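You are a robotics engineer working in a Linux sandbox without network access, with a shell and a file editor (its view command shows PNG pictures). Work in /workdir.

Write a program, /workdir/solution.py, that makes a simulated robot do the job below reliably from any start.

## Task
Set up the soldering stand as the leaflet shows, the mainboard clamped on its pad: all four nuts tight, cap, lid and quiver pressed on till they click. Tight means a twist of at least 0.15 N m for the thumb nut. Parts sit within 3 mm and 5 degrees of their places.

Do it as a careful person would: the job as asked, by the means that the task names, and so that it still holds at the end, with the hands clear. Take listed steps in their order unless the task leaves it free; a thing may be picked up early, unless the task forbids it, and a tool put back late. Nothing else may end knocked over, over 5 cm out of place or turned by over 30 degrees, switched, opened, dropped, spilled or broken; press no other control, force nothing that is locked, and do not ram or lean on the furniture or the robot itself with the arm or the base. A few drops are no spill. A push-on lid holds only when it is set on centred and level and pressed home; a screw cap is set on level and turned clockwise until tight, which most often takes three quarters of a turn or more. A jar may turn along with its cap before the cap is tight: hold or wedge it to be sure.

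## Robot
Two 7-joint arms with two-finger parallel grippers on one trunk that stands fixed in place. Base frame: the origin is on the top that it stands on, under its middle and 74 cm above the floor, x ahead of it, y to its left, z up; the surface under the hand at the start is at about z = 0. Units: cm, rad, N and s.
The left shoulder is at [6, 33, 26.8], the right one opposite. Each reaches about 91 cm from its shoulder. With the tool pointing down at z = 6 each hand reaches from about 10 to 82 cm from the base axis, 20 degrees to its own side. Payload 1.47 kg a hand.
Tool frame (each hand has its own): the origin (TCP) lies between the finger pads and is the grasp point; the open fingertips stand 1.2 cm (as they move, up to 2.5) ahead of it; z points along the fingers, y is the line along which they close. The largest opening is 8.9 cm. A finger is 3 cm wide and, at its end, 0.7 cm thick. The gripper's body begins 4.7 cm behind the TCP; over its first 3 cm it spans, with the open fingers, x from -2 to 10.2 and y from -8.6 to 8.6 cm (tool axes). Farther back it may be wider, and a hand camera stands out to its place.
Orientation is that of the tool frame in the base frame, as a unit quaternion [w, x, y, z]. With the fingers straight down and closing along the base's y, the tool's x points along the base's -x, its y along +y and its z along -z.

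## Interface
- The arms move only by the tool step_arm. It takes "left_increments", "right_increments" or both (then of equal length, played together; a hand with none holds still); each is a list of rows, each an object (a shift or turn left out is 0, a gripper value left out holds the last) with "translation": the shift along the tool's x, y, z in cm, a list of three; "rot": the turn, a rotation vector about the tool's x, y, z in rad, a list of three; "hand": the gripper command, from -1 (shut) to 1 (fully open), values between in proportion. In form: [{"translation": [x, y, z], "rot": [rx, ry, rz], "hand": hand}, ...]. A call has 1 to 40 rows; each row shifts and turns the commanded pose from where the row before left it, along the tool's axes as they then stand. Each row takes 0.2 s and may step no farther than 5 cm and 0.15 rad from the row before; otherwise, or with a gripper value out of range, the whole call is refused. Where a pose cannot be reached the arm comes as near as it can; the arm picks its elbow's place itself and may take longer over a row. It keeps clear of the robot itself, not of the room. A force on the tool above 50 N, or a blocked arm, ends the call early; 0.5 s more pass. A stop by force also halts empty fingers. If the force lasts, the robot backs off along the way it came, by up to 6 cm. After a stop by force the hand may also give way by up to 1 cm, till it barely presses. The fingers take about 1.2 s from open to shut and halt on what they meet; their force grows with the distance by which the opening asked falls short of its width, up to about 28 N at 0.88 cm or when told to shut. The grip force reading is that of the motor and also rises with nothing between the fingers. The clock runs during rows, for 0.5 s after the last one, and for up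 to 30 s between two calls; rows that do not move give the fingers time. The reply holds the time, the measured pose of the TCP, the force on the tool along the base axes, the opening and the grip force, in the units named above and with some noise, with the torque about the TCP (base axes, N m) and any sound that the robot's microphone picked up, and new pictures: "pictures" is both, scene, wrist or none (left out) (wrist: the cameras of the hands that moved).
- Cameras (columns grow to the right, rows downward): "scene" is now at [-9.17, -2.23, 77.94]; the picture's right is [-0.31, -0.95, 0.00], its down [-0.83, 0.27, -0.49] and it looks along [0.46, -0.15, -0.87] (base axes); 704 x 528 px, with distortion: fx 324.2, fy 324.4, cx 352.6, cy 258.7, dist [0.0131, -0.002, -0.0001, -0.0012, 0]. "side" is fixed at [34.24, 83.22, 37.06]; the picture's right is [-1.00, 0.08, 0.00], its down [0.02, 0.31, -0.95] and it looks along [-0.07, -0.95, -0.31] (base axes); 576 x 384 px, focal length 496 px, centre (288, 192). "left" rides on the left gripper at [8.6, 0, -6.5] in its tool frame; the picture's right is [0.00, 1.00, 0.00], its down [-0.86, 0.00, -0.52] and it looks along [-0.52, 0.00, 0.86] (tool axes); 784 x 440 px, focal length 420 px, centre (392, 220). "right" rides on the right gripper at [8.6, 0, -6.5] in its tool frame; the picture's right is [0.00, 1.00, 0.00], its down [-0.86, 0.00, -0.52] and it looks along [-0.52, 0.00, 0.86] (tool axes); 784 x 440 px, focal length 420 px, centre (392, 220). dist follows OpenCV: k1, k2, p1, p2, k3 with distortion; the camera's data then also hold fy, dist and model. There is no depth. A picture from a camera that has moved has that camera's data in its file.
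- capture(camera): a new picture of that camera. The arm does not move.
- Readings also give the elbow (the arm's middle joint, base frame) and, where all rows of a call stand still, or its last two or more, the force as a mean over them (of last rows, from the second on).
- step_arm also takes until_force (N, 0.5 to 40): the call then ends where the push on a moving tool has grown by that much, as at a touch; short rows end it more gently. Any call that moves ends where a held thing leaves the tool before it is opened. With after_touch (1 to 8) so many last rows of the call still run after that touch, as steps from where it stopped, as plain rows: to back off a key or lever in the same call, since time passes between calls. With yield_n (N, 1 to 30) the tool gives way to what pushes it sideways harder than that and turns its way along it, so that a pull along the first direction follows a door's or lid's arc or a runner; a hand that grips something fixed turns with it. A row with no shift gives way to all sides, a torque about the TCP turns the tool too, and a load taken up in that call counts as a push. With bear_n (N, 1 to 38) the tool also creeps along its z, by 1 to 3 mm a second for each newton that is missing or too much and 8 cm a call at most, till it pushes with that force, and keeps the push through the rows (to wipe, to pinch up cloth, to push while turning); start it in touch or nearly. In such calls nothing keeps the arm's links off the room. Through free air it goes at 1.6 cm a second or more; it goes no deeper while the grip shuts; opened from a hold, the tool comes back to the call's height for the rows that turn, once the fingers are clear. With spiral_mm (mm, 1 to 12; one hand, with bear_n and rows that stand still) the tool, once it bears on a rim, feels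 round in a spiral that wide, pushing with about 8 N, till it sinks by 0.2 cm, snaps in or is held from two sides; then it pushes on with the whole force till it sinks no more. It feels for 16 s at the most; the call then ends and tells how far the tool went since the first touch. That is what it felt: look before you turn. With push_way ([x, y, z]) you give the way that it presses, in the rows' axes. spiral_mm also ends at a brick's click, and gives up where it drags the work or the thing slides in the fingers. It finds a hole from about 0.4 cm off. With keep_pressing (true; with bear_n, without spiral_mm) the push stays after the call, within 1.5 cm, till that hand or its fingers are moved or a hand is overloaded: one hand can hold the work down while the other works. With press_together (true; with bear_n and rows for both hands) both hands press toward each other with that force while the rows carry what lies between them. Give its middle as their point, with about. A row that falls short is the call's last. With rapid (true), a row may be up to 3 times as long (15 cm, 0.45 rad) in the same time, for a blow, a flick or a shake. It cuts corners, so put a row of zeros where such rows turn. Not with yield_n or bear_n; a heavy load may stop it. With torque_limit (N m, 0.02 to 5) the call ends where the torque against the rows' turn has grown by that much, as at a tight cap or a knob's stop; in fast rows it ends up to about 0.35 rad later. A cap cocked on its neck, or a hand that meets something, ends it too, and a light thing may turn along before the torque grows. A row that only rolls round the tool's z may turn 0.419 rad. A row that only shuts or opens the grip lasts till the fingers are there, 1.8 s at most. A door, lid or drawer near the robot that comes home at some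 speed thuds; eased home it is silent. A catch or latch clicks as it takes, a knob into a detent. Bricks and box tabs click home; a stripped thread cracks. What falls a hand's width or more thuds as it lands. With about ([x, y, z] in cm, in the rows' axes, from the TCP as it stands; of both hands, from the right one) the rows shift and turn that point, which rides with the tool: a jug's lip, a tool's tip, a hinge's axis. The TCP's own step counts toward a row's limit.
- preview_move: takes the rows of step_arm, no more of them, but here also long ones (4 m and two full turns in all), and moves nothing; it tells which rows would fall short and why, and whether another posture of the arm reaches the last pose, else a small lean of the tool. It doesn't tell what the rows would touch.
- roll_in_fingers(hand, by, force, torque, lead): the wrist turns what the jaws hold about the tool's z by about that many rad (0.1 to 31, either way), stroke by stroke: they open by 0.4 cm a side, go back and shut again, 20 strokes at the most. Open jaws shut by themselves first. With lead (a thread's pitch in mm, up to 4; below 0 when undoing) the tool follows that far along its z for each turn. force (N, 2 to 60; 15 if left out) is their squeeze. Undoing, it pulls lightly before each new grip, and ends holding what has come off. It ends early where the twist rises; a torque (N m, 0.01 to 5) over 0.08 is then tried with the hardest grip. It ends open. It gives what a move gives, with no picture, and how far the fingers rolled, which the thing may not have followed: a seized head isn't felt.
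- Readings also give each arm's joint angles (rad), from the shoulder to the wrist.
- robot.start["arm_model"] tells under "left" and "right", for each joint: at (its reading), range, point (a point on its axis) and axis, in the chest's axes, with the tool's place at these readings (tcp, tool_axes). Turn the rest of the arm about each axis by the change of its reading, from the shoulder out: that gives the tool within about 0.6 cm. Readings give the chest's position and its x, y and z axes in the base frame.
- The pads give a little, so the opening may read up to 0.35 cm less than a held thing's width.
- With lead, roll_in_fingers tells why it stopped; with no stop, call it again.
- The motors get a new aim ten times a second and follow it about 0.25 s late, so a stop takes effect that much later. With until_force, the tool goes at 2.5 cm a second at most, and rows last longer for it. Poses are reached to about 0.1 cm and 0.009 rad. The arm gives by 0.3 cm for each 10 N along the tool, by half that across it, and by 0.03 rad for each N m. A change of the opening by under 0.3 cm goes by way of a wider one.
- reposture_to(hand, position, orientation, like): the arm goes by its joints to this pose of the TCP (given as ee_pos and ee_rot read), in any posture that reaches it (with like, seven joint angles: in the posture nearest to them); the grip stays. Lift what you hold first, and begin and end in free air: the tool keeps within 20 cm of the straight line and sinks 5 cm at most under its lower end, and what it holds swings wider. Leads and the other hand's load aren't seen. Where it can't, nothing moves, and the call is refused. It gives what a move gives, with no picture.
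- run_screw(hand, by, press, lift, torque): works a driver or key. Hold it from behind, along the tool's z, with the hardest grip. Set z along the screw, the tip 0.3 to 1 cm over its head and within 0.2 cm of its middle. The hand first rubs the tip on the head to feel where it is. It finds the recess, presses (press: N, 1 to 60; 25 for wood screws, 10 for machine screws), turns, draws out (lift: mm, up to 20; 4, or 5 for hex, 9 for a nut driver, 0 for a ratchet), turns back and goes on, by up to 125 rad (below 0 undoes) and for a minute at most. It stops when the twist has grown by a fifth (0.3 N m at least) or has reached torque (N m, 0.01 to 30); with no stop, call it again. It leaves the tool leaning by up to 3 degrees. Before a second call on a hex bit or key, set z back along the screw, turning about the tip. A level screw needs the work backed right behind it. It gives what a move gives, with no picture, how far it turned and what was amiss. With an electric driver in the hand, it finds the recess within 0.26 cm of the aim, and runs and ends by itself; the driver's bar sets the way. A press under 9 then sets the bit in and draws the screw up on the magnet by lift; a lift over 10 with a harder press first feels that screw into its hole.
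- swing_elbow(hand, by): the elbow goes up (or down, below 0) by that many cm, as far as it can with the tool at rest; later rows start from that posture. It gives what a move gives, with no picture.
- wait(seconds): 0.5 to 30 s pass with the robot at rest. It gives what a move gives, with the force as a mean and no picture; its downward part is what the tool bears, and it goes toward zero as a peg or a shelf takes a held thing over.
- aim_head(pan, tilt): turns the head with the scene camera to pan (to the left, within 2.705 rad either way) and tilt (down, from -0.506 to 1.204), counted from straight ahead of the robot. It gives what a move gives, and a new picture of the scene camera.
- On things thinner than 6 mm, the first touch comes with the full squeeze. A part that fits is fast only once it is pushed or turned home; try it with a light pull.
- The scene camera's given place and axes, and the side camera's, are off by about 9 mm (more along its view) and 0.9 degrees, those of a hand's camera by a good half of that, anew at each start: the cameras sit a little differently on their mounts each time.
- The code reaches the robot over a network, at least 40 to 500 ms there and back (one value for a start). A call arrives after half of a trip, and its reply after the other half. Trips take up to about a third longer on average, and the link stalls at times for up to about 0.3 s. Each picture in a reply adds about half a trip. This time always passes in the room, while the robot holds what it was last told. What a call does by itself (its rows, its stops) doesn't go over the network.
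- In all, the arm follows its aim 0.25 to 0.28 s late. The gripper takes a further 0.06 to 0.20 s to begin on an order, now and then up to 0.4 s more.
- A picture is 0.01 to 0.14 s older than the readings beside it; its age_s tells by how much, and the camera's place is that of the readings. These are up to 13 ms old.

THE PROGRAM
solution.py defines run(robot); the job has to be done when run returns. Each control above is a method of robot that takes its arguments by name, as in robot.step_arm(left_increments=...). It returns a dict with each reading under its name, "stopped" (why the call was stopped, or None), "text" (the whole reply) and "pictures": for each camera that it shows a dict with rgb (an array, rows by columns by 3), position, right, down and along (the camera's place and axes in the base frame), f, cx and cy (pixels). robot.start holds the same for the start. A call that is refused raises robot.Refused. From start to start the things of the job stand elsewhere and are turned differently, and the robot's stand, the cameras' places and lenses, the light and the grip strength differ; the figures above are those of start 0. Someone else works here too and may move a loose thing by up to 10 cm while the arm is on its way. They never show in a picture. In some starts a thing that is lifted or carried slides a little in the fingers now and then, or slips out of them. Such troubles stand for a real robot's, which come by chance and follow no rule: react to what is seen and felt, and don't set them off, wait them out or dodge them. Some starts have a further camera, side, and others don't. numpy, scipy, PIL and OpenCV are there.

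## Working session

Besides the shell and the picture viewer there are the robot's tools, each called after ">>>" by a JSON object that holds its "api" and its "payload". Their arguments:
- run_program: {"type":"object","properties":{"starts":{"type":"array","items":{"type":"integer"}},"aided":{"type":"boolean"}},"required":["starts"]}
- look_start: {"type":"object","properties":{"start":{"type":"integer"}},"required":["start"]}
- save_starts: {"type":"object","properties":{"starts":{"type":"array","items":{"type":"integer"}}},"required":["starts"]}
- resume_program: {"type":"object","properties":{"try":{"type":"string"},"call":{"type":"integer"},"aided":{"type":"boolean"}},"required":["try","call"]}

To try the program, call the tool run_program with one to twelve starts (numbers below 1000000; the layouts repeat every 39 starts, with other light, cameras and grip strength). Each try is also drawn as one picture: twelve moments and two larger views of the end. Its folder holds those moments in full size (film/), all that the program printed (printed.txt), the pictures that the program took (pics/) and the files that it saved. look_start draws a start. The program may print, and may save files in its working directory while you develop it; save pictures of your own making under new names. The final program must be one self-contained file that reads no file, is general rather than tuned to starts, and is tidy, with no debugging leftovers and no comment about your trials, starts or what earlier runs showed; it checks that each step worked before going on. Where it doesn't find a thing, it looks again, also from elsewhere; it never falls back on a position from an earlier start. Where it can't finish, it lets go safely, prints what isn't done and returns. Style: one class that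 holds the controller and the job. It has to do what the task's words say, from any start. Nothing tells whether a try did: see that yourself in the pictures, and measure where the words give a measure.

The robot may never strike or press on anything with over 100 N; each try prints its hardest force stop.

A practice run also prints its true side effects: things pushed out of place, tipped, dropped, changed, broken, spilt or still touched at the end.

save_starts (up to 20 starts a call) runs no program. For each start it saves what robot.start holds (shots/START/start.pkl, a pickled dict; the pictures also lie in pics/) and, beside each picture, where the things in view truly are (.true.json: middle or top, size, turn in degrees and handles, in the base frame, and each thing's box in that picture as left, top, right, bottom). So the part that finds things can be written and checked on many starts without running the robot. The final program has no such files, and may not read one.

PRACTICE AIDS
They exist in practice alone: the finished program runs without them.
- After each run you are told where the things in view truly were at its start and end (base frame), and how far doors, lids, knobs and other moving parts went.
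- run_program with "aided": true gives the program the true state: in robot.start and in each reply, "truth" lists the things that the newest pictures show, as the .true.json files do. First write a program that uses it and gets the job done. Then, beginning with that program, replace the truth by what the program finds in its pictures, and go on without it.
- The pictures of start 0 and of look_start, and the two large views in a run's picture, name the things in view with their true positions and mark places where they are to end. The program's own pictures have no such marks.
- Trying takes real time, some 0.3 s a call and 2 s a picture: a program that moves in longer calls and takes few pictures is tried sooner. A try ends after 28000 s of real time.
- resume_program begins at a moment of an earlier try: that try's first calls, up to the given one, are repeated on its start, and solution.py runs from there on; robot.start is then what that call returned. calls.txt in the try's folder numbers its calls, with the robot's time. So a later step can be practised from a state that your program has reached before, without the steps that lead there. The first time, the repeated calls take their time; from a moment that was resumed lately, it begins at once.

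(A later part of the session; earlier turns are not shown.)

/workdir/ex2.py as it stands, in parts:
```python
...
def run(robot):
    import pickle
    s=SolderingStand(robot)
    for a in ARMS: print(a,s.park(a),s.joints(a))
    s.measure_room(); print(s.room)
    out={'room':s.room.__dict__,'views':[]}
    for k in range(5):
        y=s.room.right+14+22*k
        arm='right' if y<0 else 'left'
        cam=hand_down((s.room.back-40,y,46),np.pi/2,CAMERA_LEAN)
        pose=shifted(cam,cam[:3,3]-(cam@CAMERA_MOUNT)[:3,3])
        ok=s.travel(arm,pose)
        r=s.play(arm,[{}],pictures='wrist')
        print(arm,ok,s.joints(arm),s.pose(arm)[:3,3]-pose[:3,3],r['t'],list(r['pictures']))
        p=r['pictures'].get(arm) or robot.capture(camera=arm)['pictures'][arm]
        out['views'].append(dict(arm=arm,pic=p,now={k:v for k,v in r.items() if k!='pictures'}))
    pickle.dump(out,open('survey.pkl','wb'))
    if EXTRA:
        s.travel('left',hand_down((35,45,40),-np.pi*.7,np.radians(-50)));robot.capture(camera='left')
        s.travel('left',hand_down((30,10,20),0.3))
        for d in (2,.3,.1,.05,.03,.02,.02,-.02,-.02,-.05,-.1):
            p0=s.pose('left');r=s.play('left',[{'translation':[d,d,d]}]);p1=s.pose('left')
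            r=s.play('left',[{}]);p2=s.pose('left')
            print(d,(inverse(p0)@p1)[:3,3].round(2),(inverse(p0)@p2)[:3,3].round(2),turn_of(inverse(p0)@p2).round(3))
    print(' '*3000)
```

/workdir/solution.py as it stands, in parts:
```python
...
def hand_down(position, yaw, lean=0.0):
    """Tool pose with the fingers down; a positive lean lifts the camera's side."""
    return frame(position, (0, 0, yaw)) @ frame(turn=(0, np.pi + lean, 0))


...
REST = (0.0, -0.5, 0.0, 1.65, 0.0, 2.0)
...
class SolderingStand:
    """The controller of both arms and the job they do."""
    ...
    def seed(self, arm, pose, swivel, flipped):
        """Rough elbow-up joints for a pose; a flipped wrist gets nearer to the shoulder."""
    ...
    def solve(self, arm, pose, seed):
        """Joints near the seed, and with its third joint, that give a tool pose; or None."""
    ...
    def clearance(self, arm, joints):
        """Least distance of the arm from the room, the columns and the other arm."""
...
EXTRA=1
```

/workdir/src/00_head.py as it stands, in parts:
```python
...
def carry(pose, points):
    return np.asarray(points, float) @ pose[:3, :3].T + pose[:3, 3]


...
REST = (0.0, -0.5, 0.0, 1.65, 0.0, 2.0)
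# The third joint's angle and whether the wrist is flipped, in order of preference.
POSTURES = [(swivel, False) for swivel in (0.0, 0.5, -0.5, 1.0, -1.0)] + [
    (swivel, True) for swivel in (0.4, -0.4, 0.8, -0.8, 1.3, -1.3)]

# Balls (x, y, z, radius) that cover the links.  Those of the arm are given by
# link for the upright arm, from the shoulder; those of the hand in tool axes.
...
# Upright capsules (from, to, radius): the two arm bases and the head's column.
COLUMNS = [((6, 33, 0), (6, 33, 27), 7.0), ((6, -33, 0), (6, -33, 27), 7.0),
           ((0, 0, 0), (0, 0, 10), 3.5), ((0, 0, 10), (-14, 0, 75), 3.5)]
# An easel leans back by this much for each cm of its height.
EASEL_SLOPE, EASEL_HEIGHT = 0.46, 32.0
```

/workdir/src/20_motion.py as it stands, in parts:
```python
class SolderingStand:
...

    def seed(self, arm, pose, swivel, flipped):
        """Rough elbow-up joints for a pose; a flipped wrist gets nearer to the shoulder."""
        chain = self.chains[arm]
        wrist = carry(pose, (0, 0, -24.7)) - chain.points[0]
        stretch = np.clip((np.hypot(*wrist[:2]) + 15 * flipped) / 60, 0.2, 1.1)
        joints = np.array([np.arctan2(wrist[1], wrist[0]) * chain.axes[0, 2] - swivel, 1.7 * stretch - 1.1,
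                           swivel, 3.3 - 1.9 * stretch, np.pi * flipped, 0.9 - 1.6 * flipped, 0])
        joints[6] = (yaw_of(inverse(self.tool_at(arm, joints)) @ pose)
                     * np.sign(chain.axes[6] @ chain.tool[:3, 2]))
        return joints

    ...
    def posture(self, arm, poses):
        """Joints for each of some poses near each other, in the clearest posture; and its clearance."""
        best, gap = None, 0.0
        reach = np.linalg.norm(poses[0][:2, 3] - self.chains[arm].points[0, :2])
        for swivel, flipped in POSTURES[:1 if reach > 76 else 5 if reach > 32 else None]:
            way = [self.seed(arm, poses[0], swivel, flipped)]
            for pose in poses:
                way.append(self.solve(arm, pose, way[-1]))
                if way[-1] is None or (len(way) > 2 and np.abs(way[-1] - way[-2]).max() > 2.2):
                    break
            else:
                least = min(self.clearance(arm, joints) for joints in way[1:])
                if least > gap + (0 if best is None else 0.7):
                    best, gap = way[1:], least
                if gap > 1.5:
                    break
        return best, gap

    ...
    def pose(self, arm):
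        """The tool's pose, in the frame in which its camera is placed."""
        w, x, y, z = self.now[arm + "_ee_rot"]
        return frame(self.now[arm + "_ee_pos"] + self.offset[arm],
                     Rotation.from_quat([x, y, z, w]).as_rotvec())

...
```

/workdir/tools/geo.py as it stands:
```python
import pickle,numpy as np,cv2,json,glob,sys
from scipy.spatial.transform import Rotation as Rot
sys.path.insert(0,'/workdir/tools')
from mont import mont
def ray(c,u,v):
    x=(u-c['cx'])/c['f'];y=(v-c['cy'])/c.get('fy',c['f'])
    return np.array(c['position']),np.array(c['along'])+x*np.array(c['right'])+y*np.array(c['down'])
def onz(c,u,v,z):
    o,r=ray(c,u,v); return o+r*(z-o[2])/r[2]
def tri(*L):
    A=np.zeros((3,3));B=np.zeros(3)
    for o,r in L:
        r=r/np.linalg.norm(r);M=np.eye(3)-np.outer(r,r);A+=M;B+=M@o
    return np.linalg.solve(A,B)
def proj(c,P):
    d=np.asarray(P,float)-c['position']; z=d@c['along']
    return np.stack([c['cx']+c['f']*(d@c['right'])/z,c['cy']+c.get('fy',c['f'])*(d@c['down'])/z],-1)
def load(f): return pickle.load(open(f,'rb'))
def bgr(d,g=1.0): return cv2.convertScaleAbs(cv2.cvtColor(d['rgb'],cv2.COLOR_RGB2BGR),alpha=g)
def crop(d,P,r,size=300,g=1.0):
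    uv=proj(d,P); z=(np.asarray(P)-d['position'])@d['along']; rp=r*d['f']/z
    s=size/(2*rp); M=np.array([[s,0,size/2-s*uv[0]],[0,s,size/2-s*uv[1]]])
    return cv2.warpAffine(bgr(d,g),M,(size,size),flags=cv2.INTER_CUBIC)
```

```bash
cd /workdir; head -c 3500 runs/007_start8/printed.txt; cat runs/007_start8/calls.txt | head -50; ls runs/007_start8/pics
```

```text
left True [ 0.033 -0.501 -0.019  1.651 -0.007  1.998 -2.272]
right True [ 5.000e-03 -5.030e-01 -5.000e-03  1.653e+00 -2.000e-03  1.998e+00
  2.491e+00]
namespace(back=np.float64(79.0), right=np.float64(-92.5), easels=[(np.float64(56.5), np.float64(-53.0), np.float64(-9.5)), (np.float64(57.0), np.float64(35.5), np.float64(80.5))])
right True [-0.726 -0.124 -0.033  1.957 -0.473  0.97   1.014] [0.         0.01405554 0.04177558] 11.1 ['right']
right True [-0.248 -0.482  0.01   2.234 -0.543  1.292  1.461] [0.02       0.00405554 0.03177558] 13.7 ['right']
right True [ 0.405 -0.38   0.031  2.094 -0.482  1.665  2.014] [0.         0.02405554 0.02177558] 16.4 ['right']
right True [ 0.756  0.094  0.113  1.571 -0.367  1.888  2.398] [-0.02        0.05405554 -0.01822442] 20.3 ['right']
left True [ 0.248 -0.483 -0.01   2.236  0.546  1.292 -1.459] [ 0.02       -0.00594446 -0.01822442] 24.9 ['left']
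2 [2.21 2.01 2.03] [2.19 2.02 2.05] [ 0.002  0.    -0.   ]
0.3 [0.3  0.32 0.21] [0.27 0.3  0.19] [0. 0. 0.]
0.1 [0.09 0.06 0.11] [0.08 0.05 0.1 ] [0. 0. 0.]
0.05 [0.01 0.03 0.12] [0.01 0.03 0.13] [0. 0. 0.]
0.03 [0. 0. 0.] [0. 0. 0.] [0. 0. 0.]
0.02 [ 0.07  0.03 -0.03] [ 0.07  0.03 -0.03] [0. 0. 0.]
0.02 [-0.05  0.1   0.02] [-0.05  0.1   0.02] [0. 0. 0.]
-0.02 [0. 0. 0.] [0. 0. 0.] [0. 0. 0.]
-0.02 [-0.1  -0.06 -0.08] [-0.1  -0.06 -0.08] [0. 0. 0.]
-0.05 [-0.07 -0.09  0.01] [-0.07 -0.09  0.01] [0. 0. 0.]
-0.1 [-0.09 -0.08 -0.16] [-0.09 -0.08 -0.15] [0. 0. 0.]
                                                                                                                                                                                                                                                                                                                                                                                                                                                                                                                                                                                                                                                                                                                                                                                                                                                                                                                                                                                                                                                                                                                                                                                                                                                                                                                                                                                                                                                                                                                                                                                                                                                                                                                                                                                                                                                                                                          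                                                                                                                                                                                                            1 1.8 s reposture_to
2 3.9 s reposture_to
3 5.6 s aim_head
4 7.5 s aim_head
5 10.3 s reposture_to
6 11.1 s step_arm
7 12.8 s reposture_to
8 13.7 s step_arm
9 15.5 s reposture_to
10 16.4 s step_arm
11 18.7 s reposture_to
12 20.3 s step_arm
13 22.3 s reposture_to
14 24.0 s reposture_to
15 24.9 s step_arm
16 28.0 s reposture_to
17 28.1 s capture
18 31.9 s reposture_to
19 32.7 s step_arm
20 33.6 s step_arm
21 34.4 s step_arm
22 35.3 s step_arm
23 36.2 s step_arm
24 37.0 s step_arm
25 37.9 s step_arm
26 38.8 s step_arm
27 39.6 s step_arm
28 40.5 s step_arm
29 41.3 s step_arm
30 42.2 s step_arm
31 43.0 s step_arm
32 43.9 s step_arm
33 44.8 s step_arm
34 45.6 s step_arm
35 46.5 s step_arm
36 47.4 s step_arm
37 48.2 s step_arm
38 49.1 s step_arm
39 50.0 s step_arm
40 50.8 s step_arm
000_left.json
000_left.png
000_right.json
000_right.png
000_scene.json
000_scene.png
000_side.json
000_side.png
003_scene.json
003_scene.png
004_scene.json
004_scene.png
006_right.json
006_right.png
009_right.json
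009_right.png
011_right.json
011_right.png
014_right.json
014_right.png
018_left.json
018_left.png
020_left.json
020_left.png
```

View /workdir/runs/007_start8/film.png

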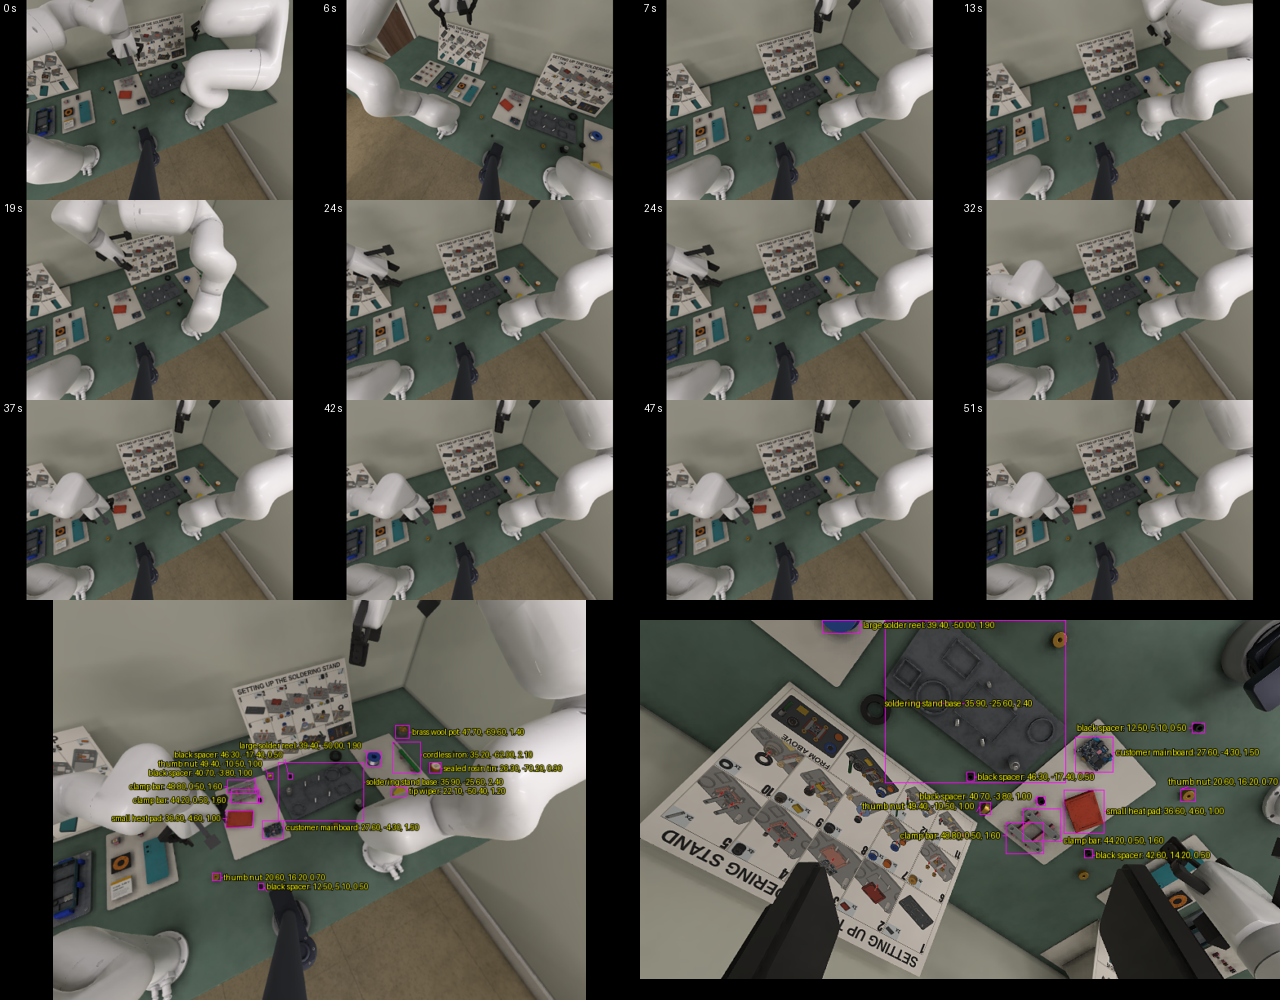

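```bash
cd /workdir; cat tools/mont.py; python3 -c "
import sys;sys.path.insert(0,'tools')
from geo import *
ims=[cv2.imread(f'runs/007_start8/pics/{n}.png') for n in ['006_right','009_right','011_right','014_right','018_left','020_left']]
im=np.vstack([np.hstack(ims[i:i+2]) for i in (0,2,4)])
cv2.imwrite('view/a.png',im)
"; cat runs/007_start8/pics/020_left.json
```

```text
import sys,cv2,numpy as np
def mont(ims,cols,out,scale=1.0):
    ims=[cv2.resize(i,None,fx=scale,fy=scale,interpolation=cv2.INTER_AREA if scale<1 else cv2.INTER_CUBIC) if scale!=1 else i for i in ims]
    h=max(i.shape[0] for i in ims); w=max(i.shape[1] for i in ims)
    rows=(len(ims)+cols-1)//cols
    M=np.zeros((rows*h,cols*w,3),np.uint8)
    for k,i in enumerate(ims):
        M[(k//cols)*h:(k//cols)*h+i.shape[0],(k%cols)*w:(k%cols)*w+i.shape[1]]=i
    cv2.imwrite(out,M)
if __name__=='__main__':
    out,cols,scale=sys.argv[1],int(sys.argv[2]),float(sys.argv[3])
    mont([cv2.imread(f) for f in sys.argv[4:]],cols,out,scale)
{"position": [41.25, 53.4, 37.6], "right": [0.8091, -0.5877, -0.0014], "down": [-0.0872, -0.1224, 0.9886], "along": [-0.5812, -0.7998, -0.1502], "f": 420.2, "cx": 392.0, "cy": 220.0, "age_s": 0.025}
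```

View /workdir/view/a.png

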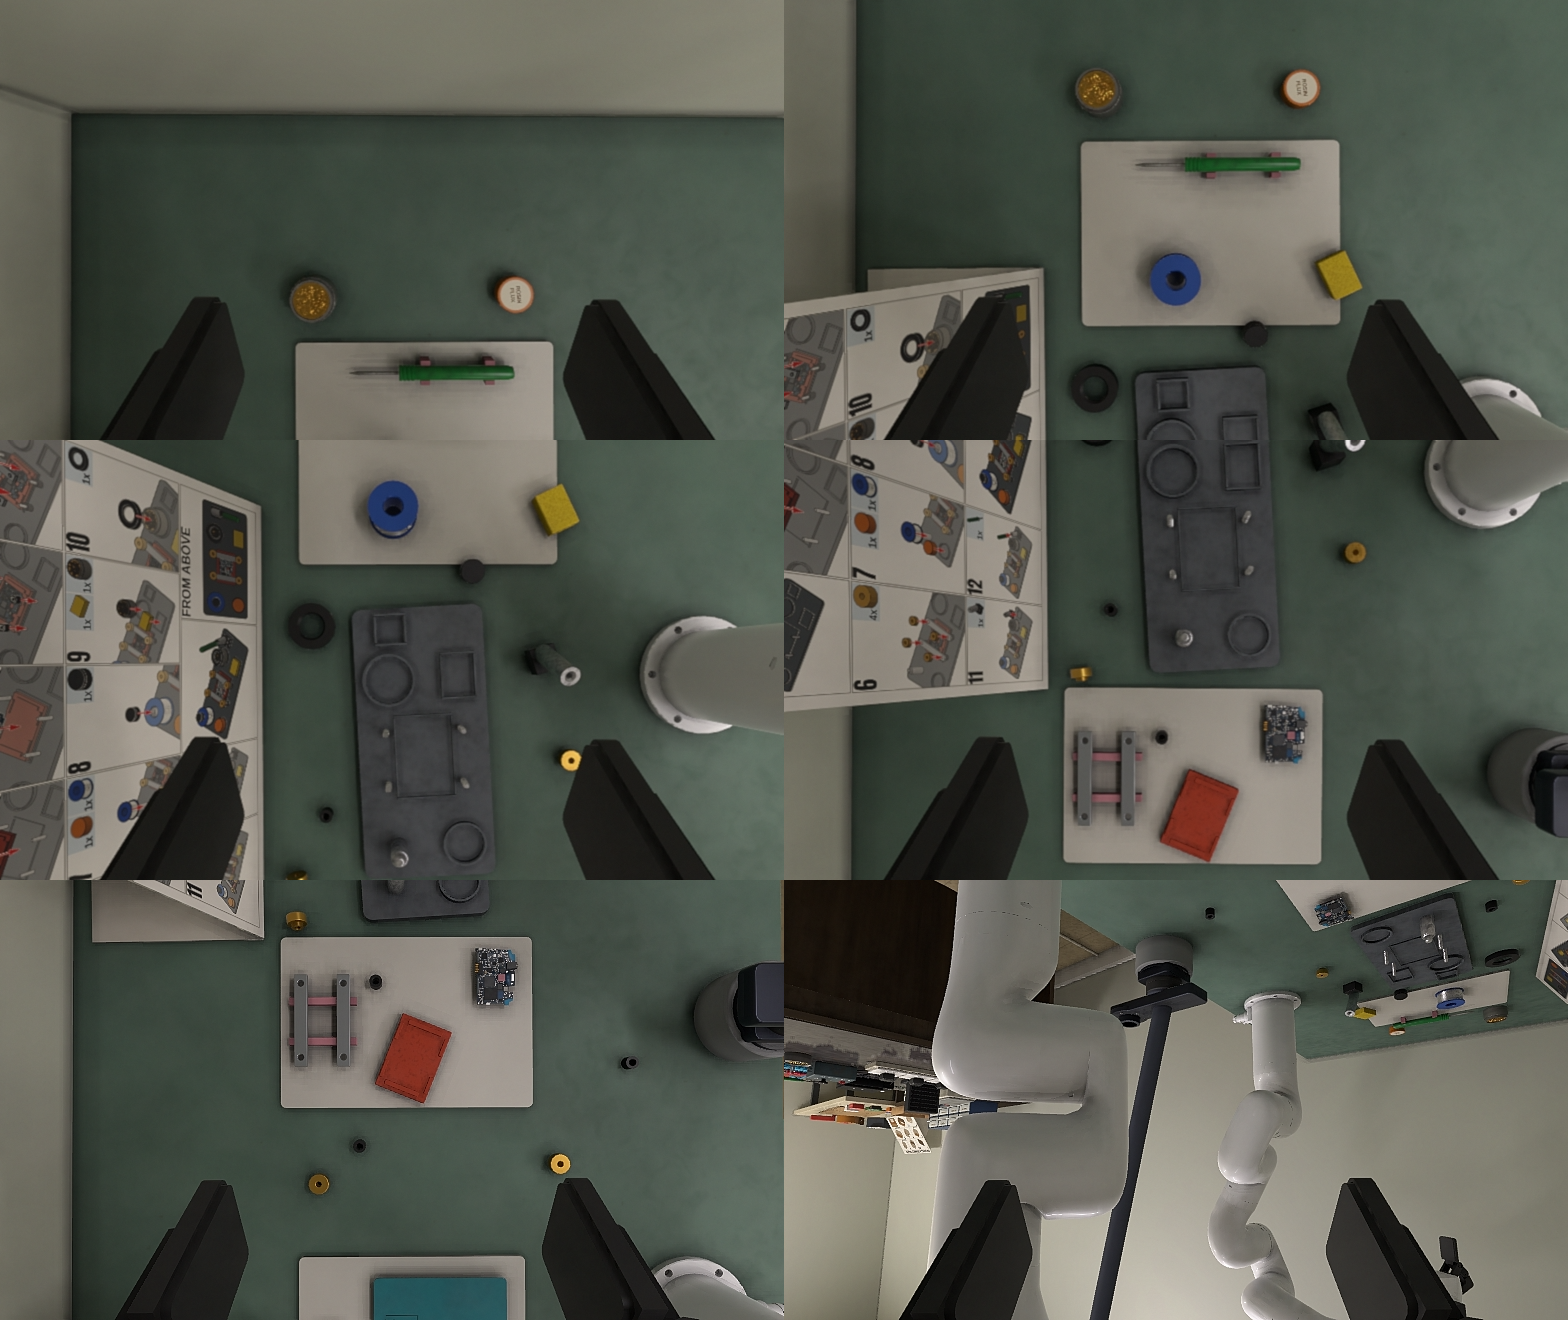

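```bash
cd /workdir
cat > tools/t_ik2.py <<'E'
import sys,time; sys.path.insert(0,'tools'); sys.path.insert(0,'.')
from geo import load
from solution import *
np.set_printoptions(suppress=True,linewidth=160,precision=2)
R=SimpleNamespace(start=load('shots/10/start.pkl'));s=SolderingStand(R)
s.now['left_joint angles']=np.r_[REST,0]
a='right'
rng=np.random.default_rng(0)
for r in (11,13,15,17,19,21,23):
  for yaw in (0,1.2,2.0,np.pi):
    res=[]
    P=[hand_down((6+r,-33,z),yaw) for z in (14,2)]
    for q3 in (0,.4,.8,1.2,1.6,2.0):
      for fl in (0,1):
        q=s.solve(a,P[0],s.seed(a,P[0],q3,fl))
        if q is None: continue
        q2=s.solve(a,P[1],q)
        if q2 is None: continue
        res.append((round(min(s.clearance(a,q),s.clearance(a,q2)),1),q3,fl,q,q2))
    res.sort(key=lambda t:-t[0])
    print(r,yaw,[t[:3] for t in res[:4]],*(res[0][3:] if res else ()))
E
python3 tools/t_ik2.py | sed 's/np.float64//g'
```

```text
11 0 [((-7.1), 0.4, 1)] [-0.74 -0.75  0.4   2.89 -2.82 -0.98 -0.62] [-0.54 -0.2   0.4   2.99 -2.91 -0.34 -0.37]
11 1.2 [((-3.8), 0.4, 1)] [-0.74 -0.75  0.4   2.89 -2.82 -0.98 -1.82] [-0.54 -0.2   0.4   2.99 -2.91 -0.34 -1.57]
11 2.0 [((-3.5), 0.4, 1)] [-0.74 -0.75  0.4   2.89 -2.82 -0.98 -2.62] [-0.54 -0.2   0.4   2.99 -2.91 -0.34 -2.37]
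11 3.141592653589793 [((-1.5), 0.4, 1)] [-0.74 -0.75  0.4   2.89 -2.82 -0.98  2.52] [-0.54 -0.2   0.4   2.99 -2.91 -0.34  2.77]
13 0 [((-5.1), 0.4, 1), ((-5.1), 0.8, 1)] [-0.65 -0.63  0.4   2.83 -2.85 -0.93 -0.5 ] [-0.48 -0.12  0.4   2.92 -3.   -0.34 -0.22]
13 1.2 [((-1.9), 0.4, 1), ((-1.9), 0.8, 1)] [-0.65 -0.63  0.4   2.83 -2.85 -0.93 -1.7 ] [-0.48 -0.12  0.4   2.92 -3.   -0.34 -1.42]
13 2.0 [((-1.7), 0.4, 1), ((-1.7), 0.8, 1)] [-0.65 -0.63  0.4   2.83 -2.85 -0.93 -2.5 ] [-0.48 -0.12  0.4   2.92 -3.   -0.34 -2.22]
13 3.141592653589793 [((0.5), 0.4, 1), ((0.5), 0.8, 1)] [-0.65 -0.63  0.4   2.83 -2.85 -0.93  2.64] [-0.48 -0.12  0.4   2.92 -3.   -0.34  2.93]
15 0 [((-3.1), 0.8, 1)] [-1.35 -0.9   0.8   2.84 -2.47 -1.13 -1.11] [-0.88 -0.08  0.8   2.85 -2.98 -0.35 -0.23]
15 1.2 [((0.0), 0.8, 1)] [-1.35 -0.9   0.8   2.84 -2.47 -1.13 -2.31] [-0.88 -0.08  0.8   2.85 -2.98 -0.35 -1.43]
15 2.0 []
15 3.141592653589793 [((2.5), 0.8, 1)] [-1.35 -0.9   0.8   2.84 -2.47 -1.13  2.03] [-0.88 -0.08  0.8   2.85 -2.98 -0.35  2.91]
17 0 []
17 1.2 []
17 2.0 []
17 3.141592653589793 []
19 0 [((0.9), 0.8, 1)] [-1.09 -0.52  0.8   2.66 -2.67 -0.92 -0.66] [-0.74  0.08  0.8   2.72  2.99 -0.38  0.2 ]
19 1.2 [((3.7), 0.8, 1)] [-1.09 -0.52  0.8   2.66 -2.67 -0.92 -1.86] [-0.74  0.08  0.8   2.72  2.99 -0.38 -1.  ]
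19 2.0 [((3.7), 0.8, 1)] [-1.09 -0.52  0.8   2.66 -2.67 -0.92 -2.66] [-0.74  0.08  0.8   2.72  2.99 -0.38 -1.8 ]
19 3.141592653589793 [((3.7), 0.8, 1)] [-1.09 -0.52  0.8   2.66 -2.67 -0.92  2.48] [-0.74  0.08  0.8   2.72  2.99 -0.38 -2.95]
21 0 [((2.9), 0.8, 1)] [-1.01 -0.38  0.8   2.58 -2.78 -0.87 -0.48] [-0.71  0.14  0.8   2.65  2.88 -0.4   0.33]
21 1.2 [((3.7), 0.8, 1)] [-1.01 -0.38  0.8   2.58 -2.78 -0.87 -1.68] [-0.71  0.14  0.8   2.65  2.88 -0.4  -0.87]
21 2.0 [((3.7), 0.8, 1)] [-1.01 -0.38  0.8   2.58 -2.78 -0.87 -2.48] [-0.71  0.14  0.8   2.65  2.88 -0.4  -1.67]
21 3.141592653589793 [((3.7), 0.8, 1)] [-1.01 -0.38  0.8   2.58 -2.78 -0.87  2.66] [-0.71  0.14  0.8   2.65  2.88 -0.4  -2.81]
23 0 [((3.7), 0.8, 1), ((3.7), 2.0, 1), ((0.2), 0.8, 0)] [-0.94 -0.26  0.8   2.5  -2.89 -0.84 -0.32] [-0.69  0.2   0.8   2.59  2.79 -0.43  0.43]
23 1.2 [((3.7), 0.8, 1), ((3.7), 2.0, 1), ((0.2), 0.8, 0)] [-0.94 -0.26  0.8   2.5  -2.89 -0.84 -1.52] [-0.69  0.2   0.8   2.59  2.79 -0.43 -0.77]
23 2.0 [((3.7), 0.8, 1), ((3.7), 2.0, 1), ((0.2), 0.8, 0)] [-0.94 -0.26  0.8   2.5  -2.89 -0.84 -2.32] [-0.69  0.2   0.8   2.59  2.79 -0.43 -1.57]
23 3.141592653589793 [((3.7), 0.8, 1), ((3.7), 2.0, 1), ((0.2), 0.8, 0)] [-0.94 -0.26  0.8   2.5  -2.89 -0.84  2.82] [-0.69  0.2   0.8   2.59  2.79 -0.43 -2.71]
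```

```bash
cd /workdir; python3 - <<'E'
import re
s=open('src/00_head.py').read()
a=s.index("# The third joint's angle"); b=s.index("# Balls (x")
s=s[:a]+"SWIVELS = (0.0, 0.5, -0.5, 1.0, -1.0)\n\n"+s[b:]
a=s.index("COLUMNS = ["); b=s.index("# An easel")
s=s[:a]+'''COLUMNS = [((6, 33, 0), (6, 33, 20), 5.3), ((6, 33, 24), (6, 33, 27), 7.5),
           ((6, -33, 0), (6, -33, 20), 5.3), ((6, -33, 24), (6, -33, 27), 7.5),
           ((0, 0, 0), (0, 0, 8), 7.0), ((0, 0, 10), (-14, 0, 75), 3.5)]
'''+s[b:]
open('src/00_head.py','w').write(s)
s=open('src/20_motion.py').read()
s=s.replace('''def seed(self, arm, pose, swivel, flipped):
        """Rough elbow-up joints for a pose; a flipped wrist gets nearer to the shoulder."""''','''def seed(self, arm, pose, swivel):
        """Rough elbow-up joints for a pose."""''')
s=s.replace("(np.hypot(*wrist[:2]) + 15 * flipped) / 60","np.hypot(*wrist[:2]) / 60").replace("np.pi * flipped, 0.9 - 1.6 * flipped, 0","0, 0.9, 0")
s=s.replace('''        reach = np.linalg.norm(poses[0][:2, 3] - self.chains[arm].points[0, :2])
        for swivel, flipped in POSTURES[:1 if reach > 76 else 5 if reach > 32 else None]:
            way = [self.seed(arm, poses[0], swivel, flipped)]''','''        spans = [np.linalg.norm(carry(pose, (0, 0, -24.7)) - self.chains[arm].points[0]) for pose in poses]
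        for swivel in SWIVELS if max(spans) < 75 else ():
            way = [self.seed(arm, poses[0], swivel)]''')
open('src/20_motion.py','w').write(s)
s=open('ex2.py').read()
s=s.replace('right+14+22*k','right+22+22*k')
a=s.index("    if EXTRA:"); b=s.index("    print(' '*3000)")
s=s[:a]+"    robot.aim_head(pan=2.0,tilt=-0.4)\n"+s[b:]
open('ex2.py','w').write(s)
E
cat src/00_head.py src/20_motion.py ex2.py > solution.py
```

```text
(no output)
```

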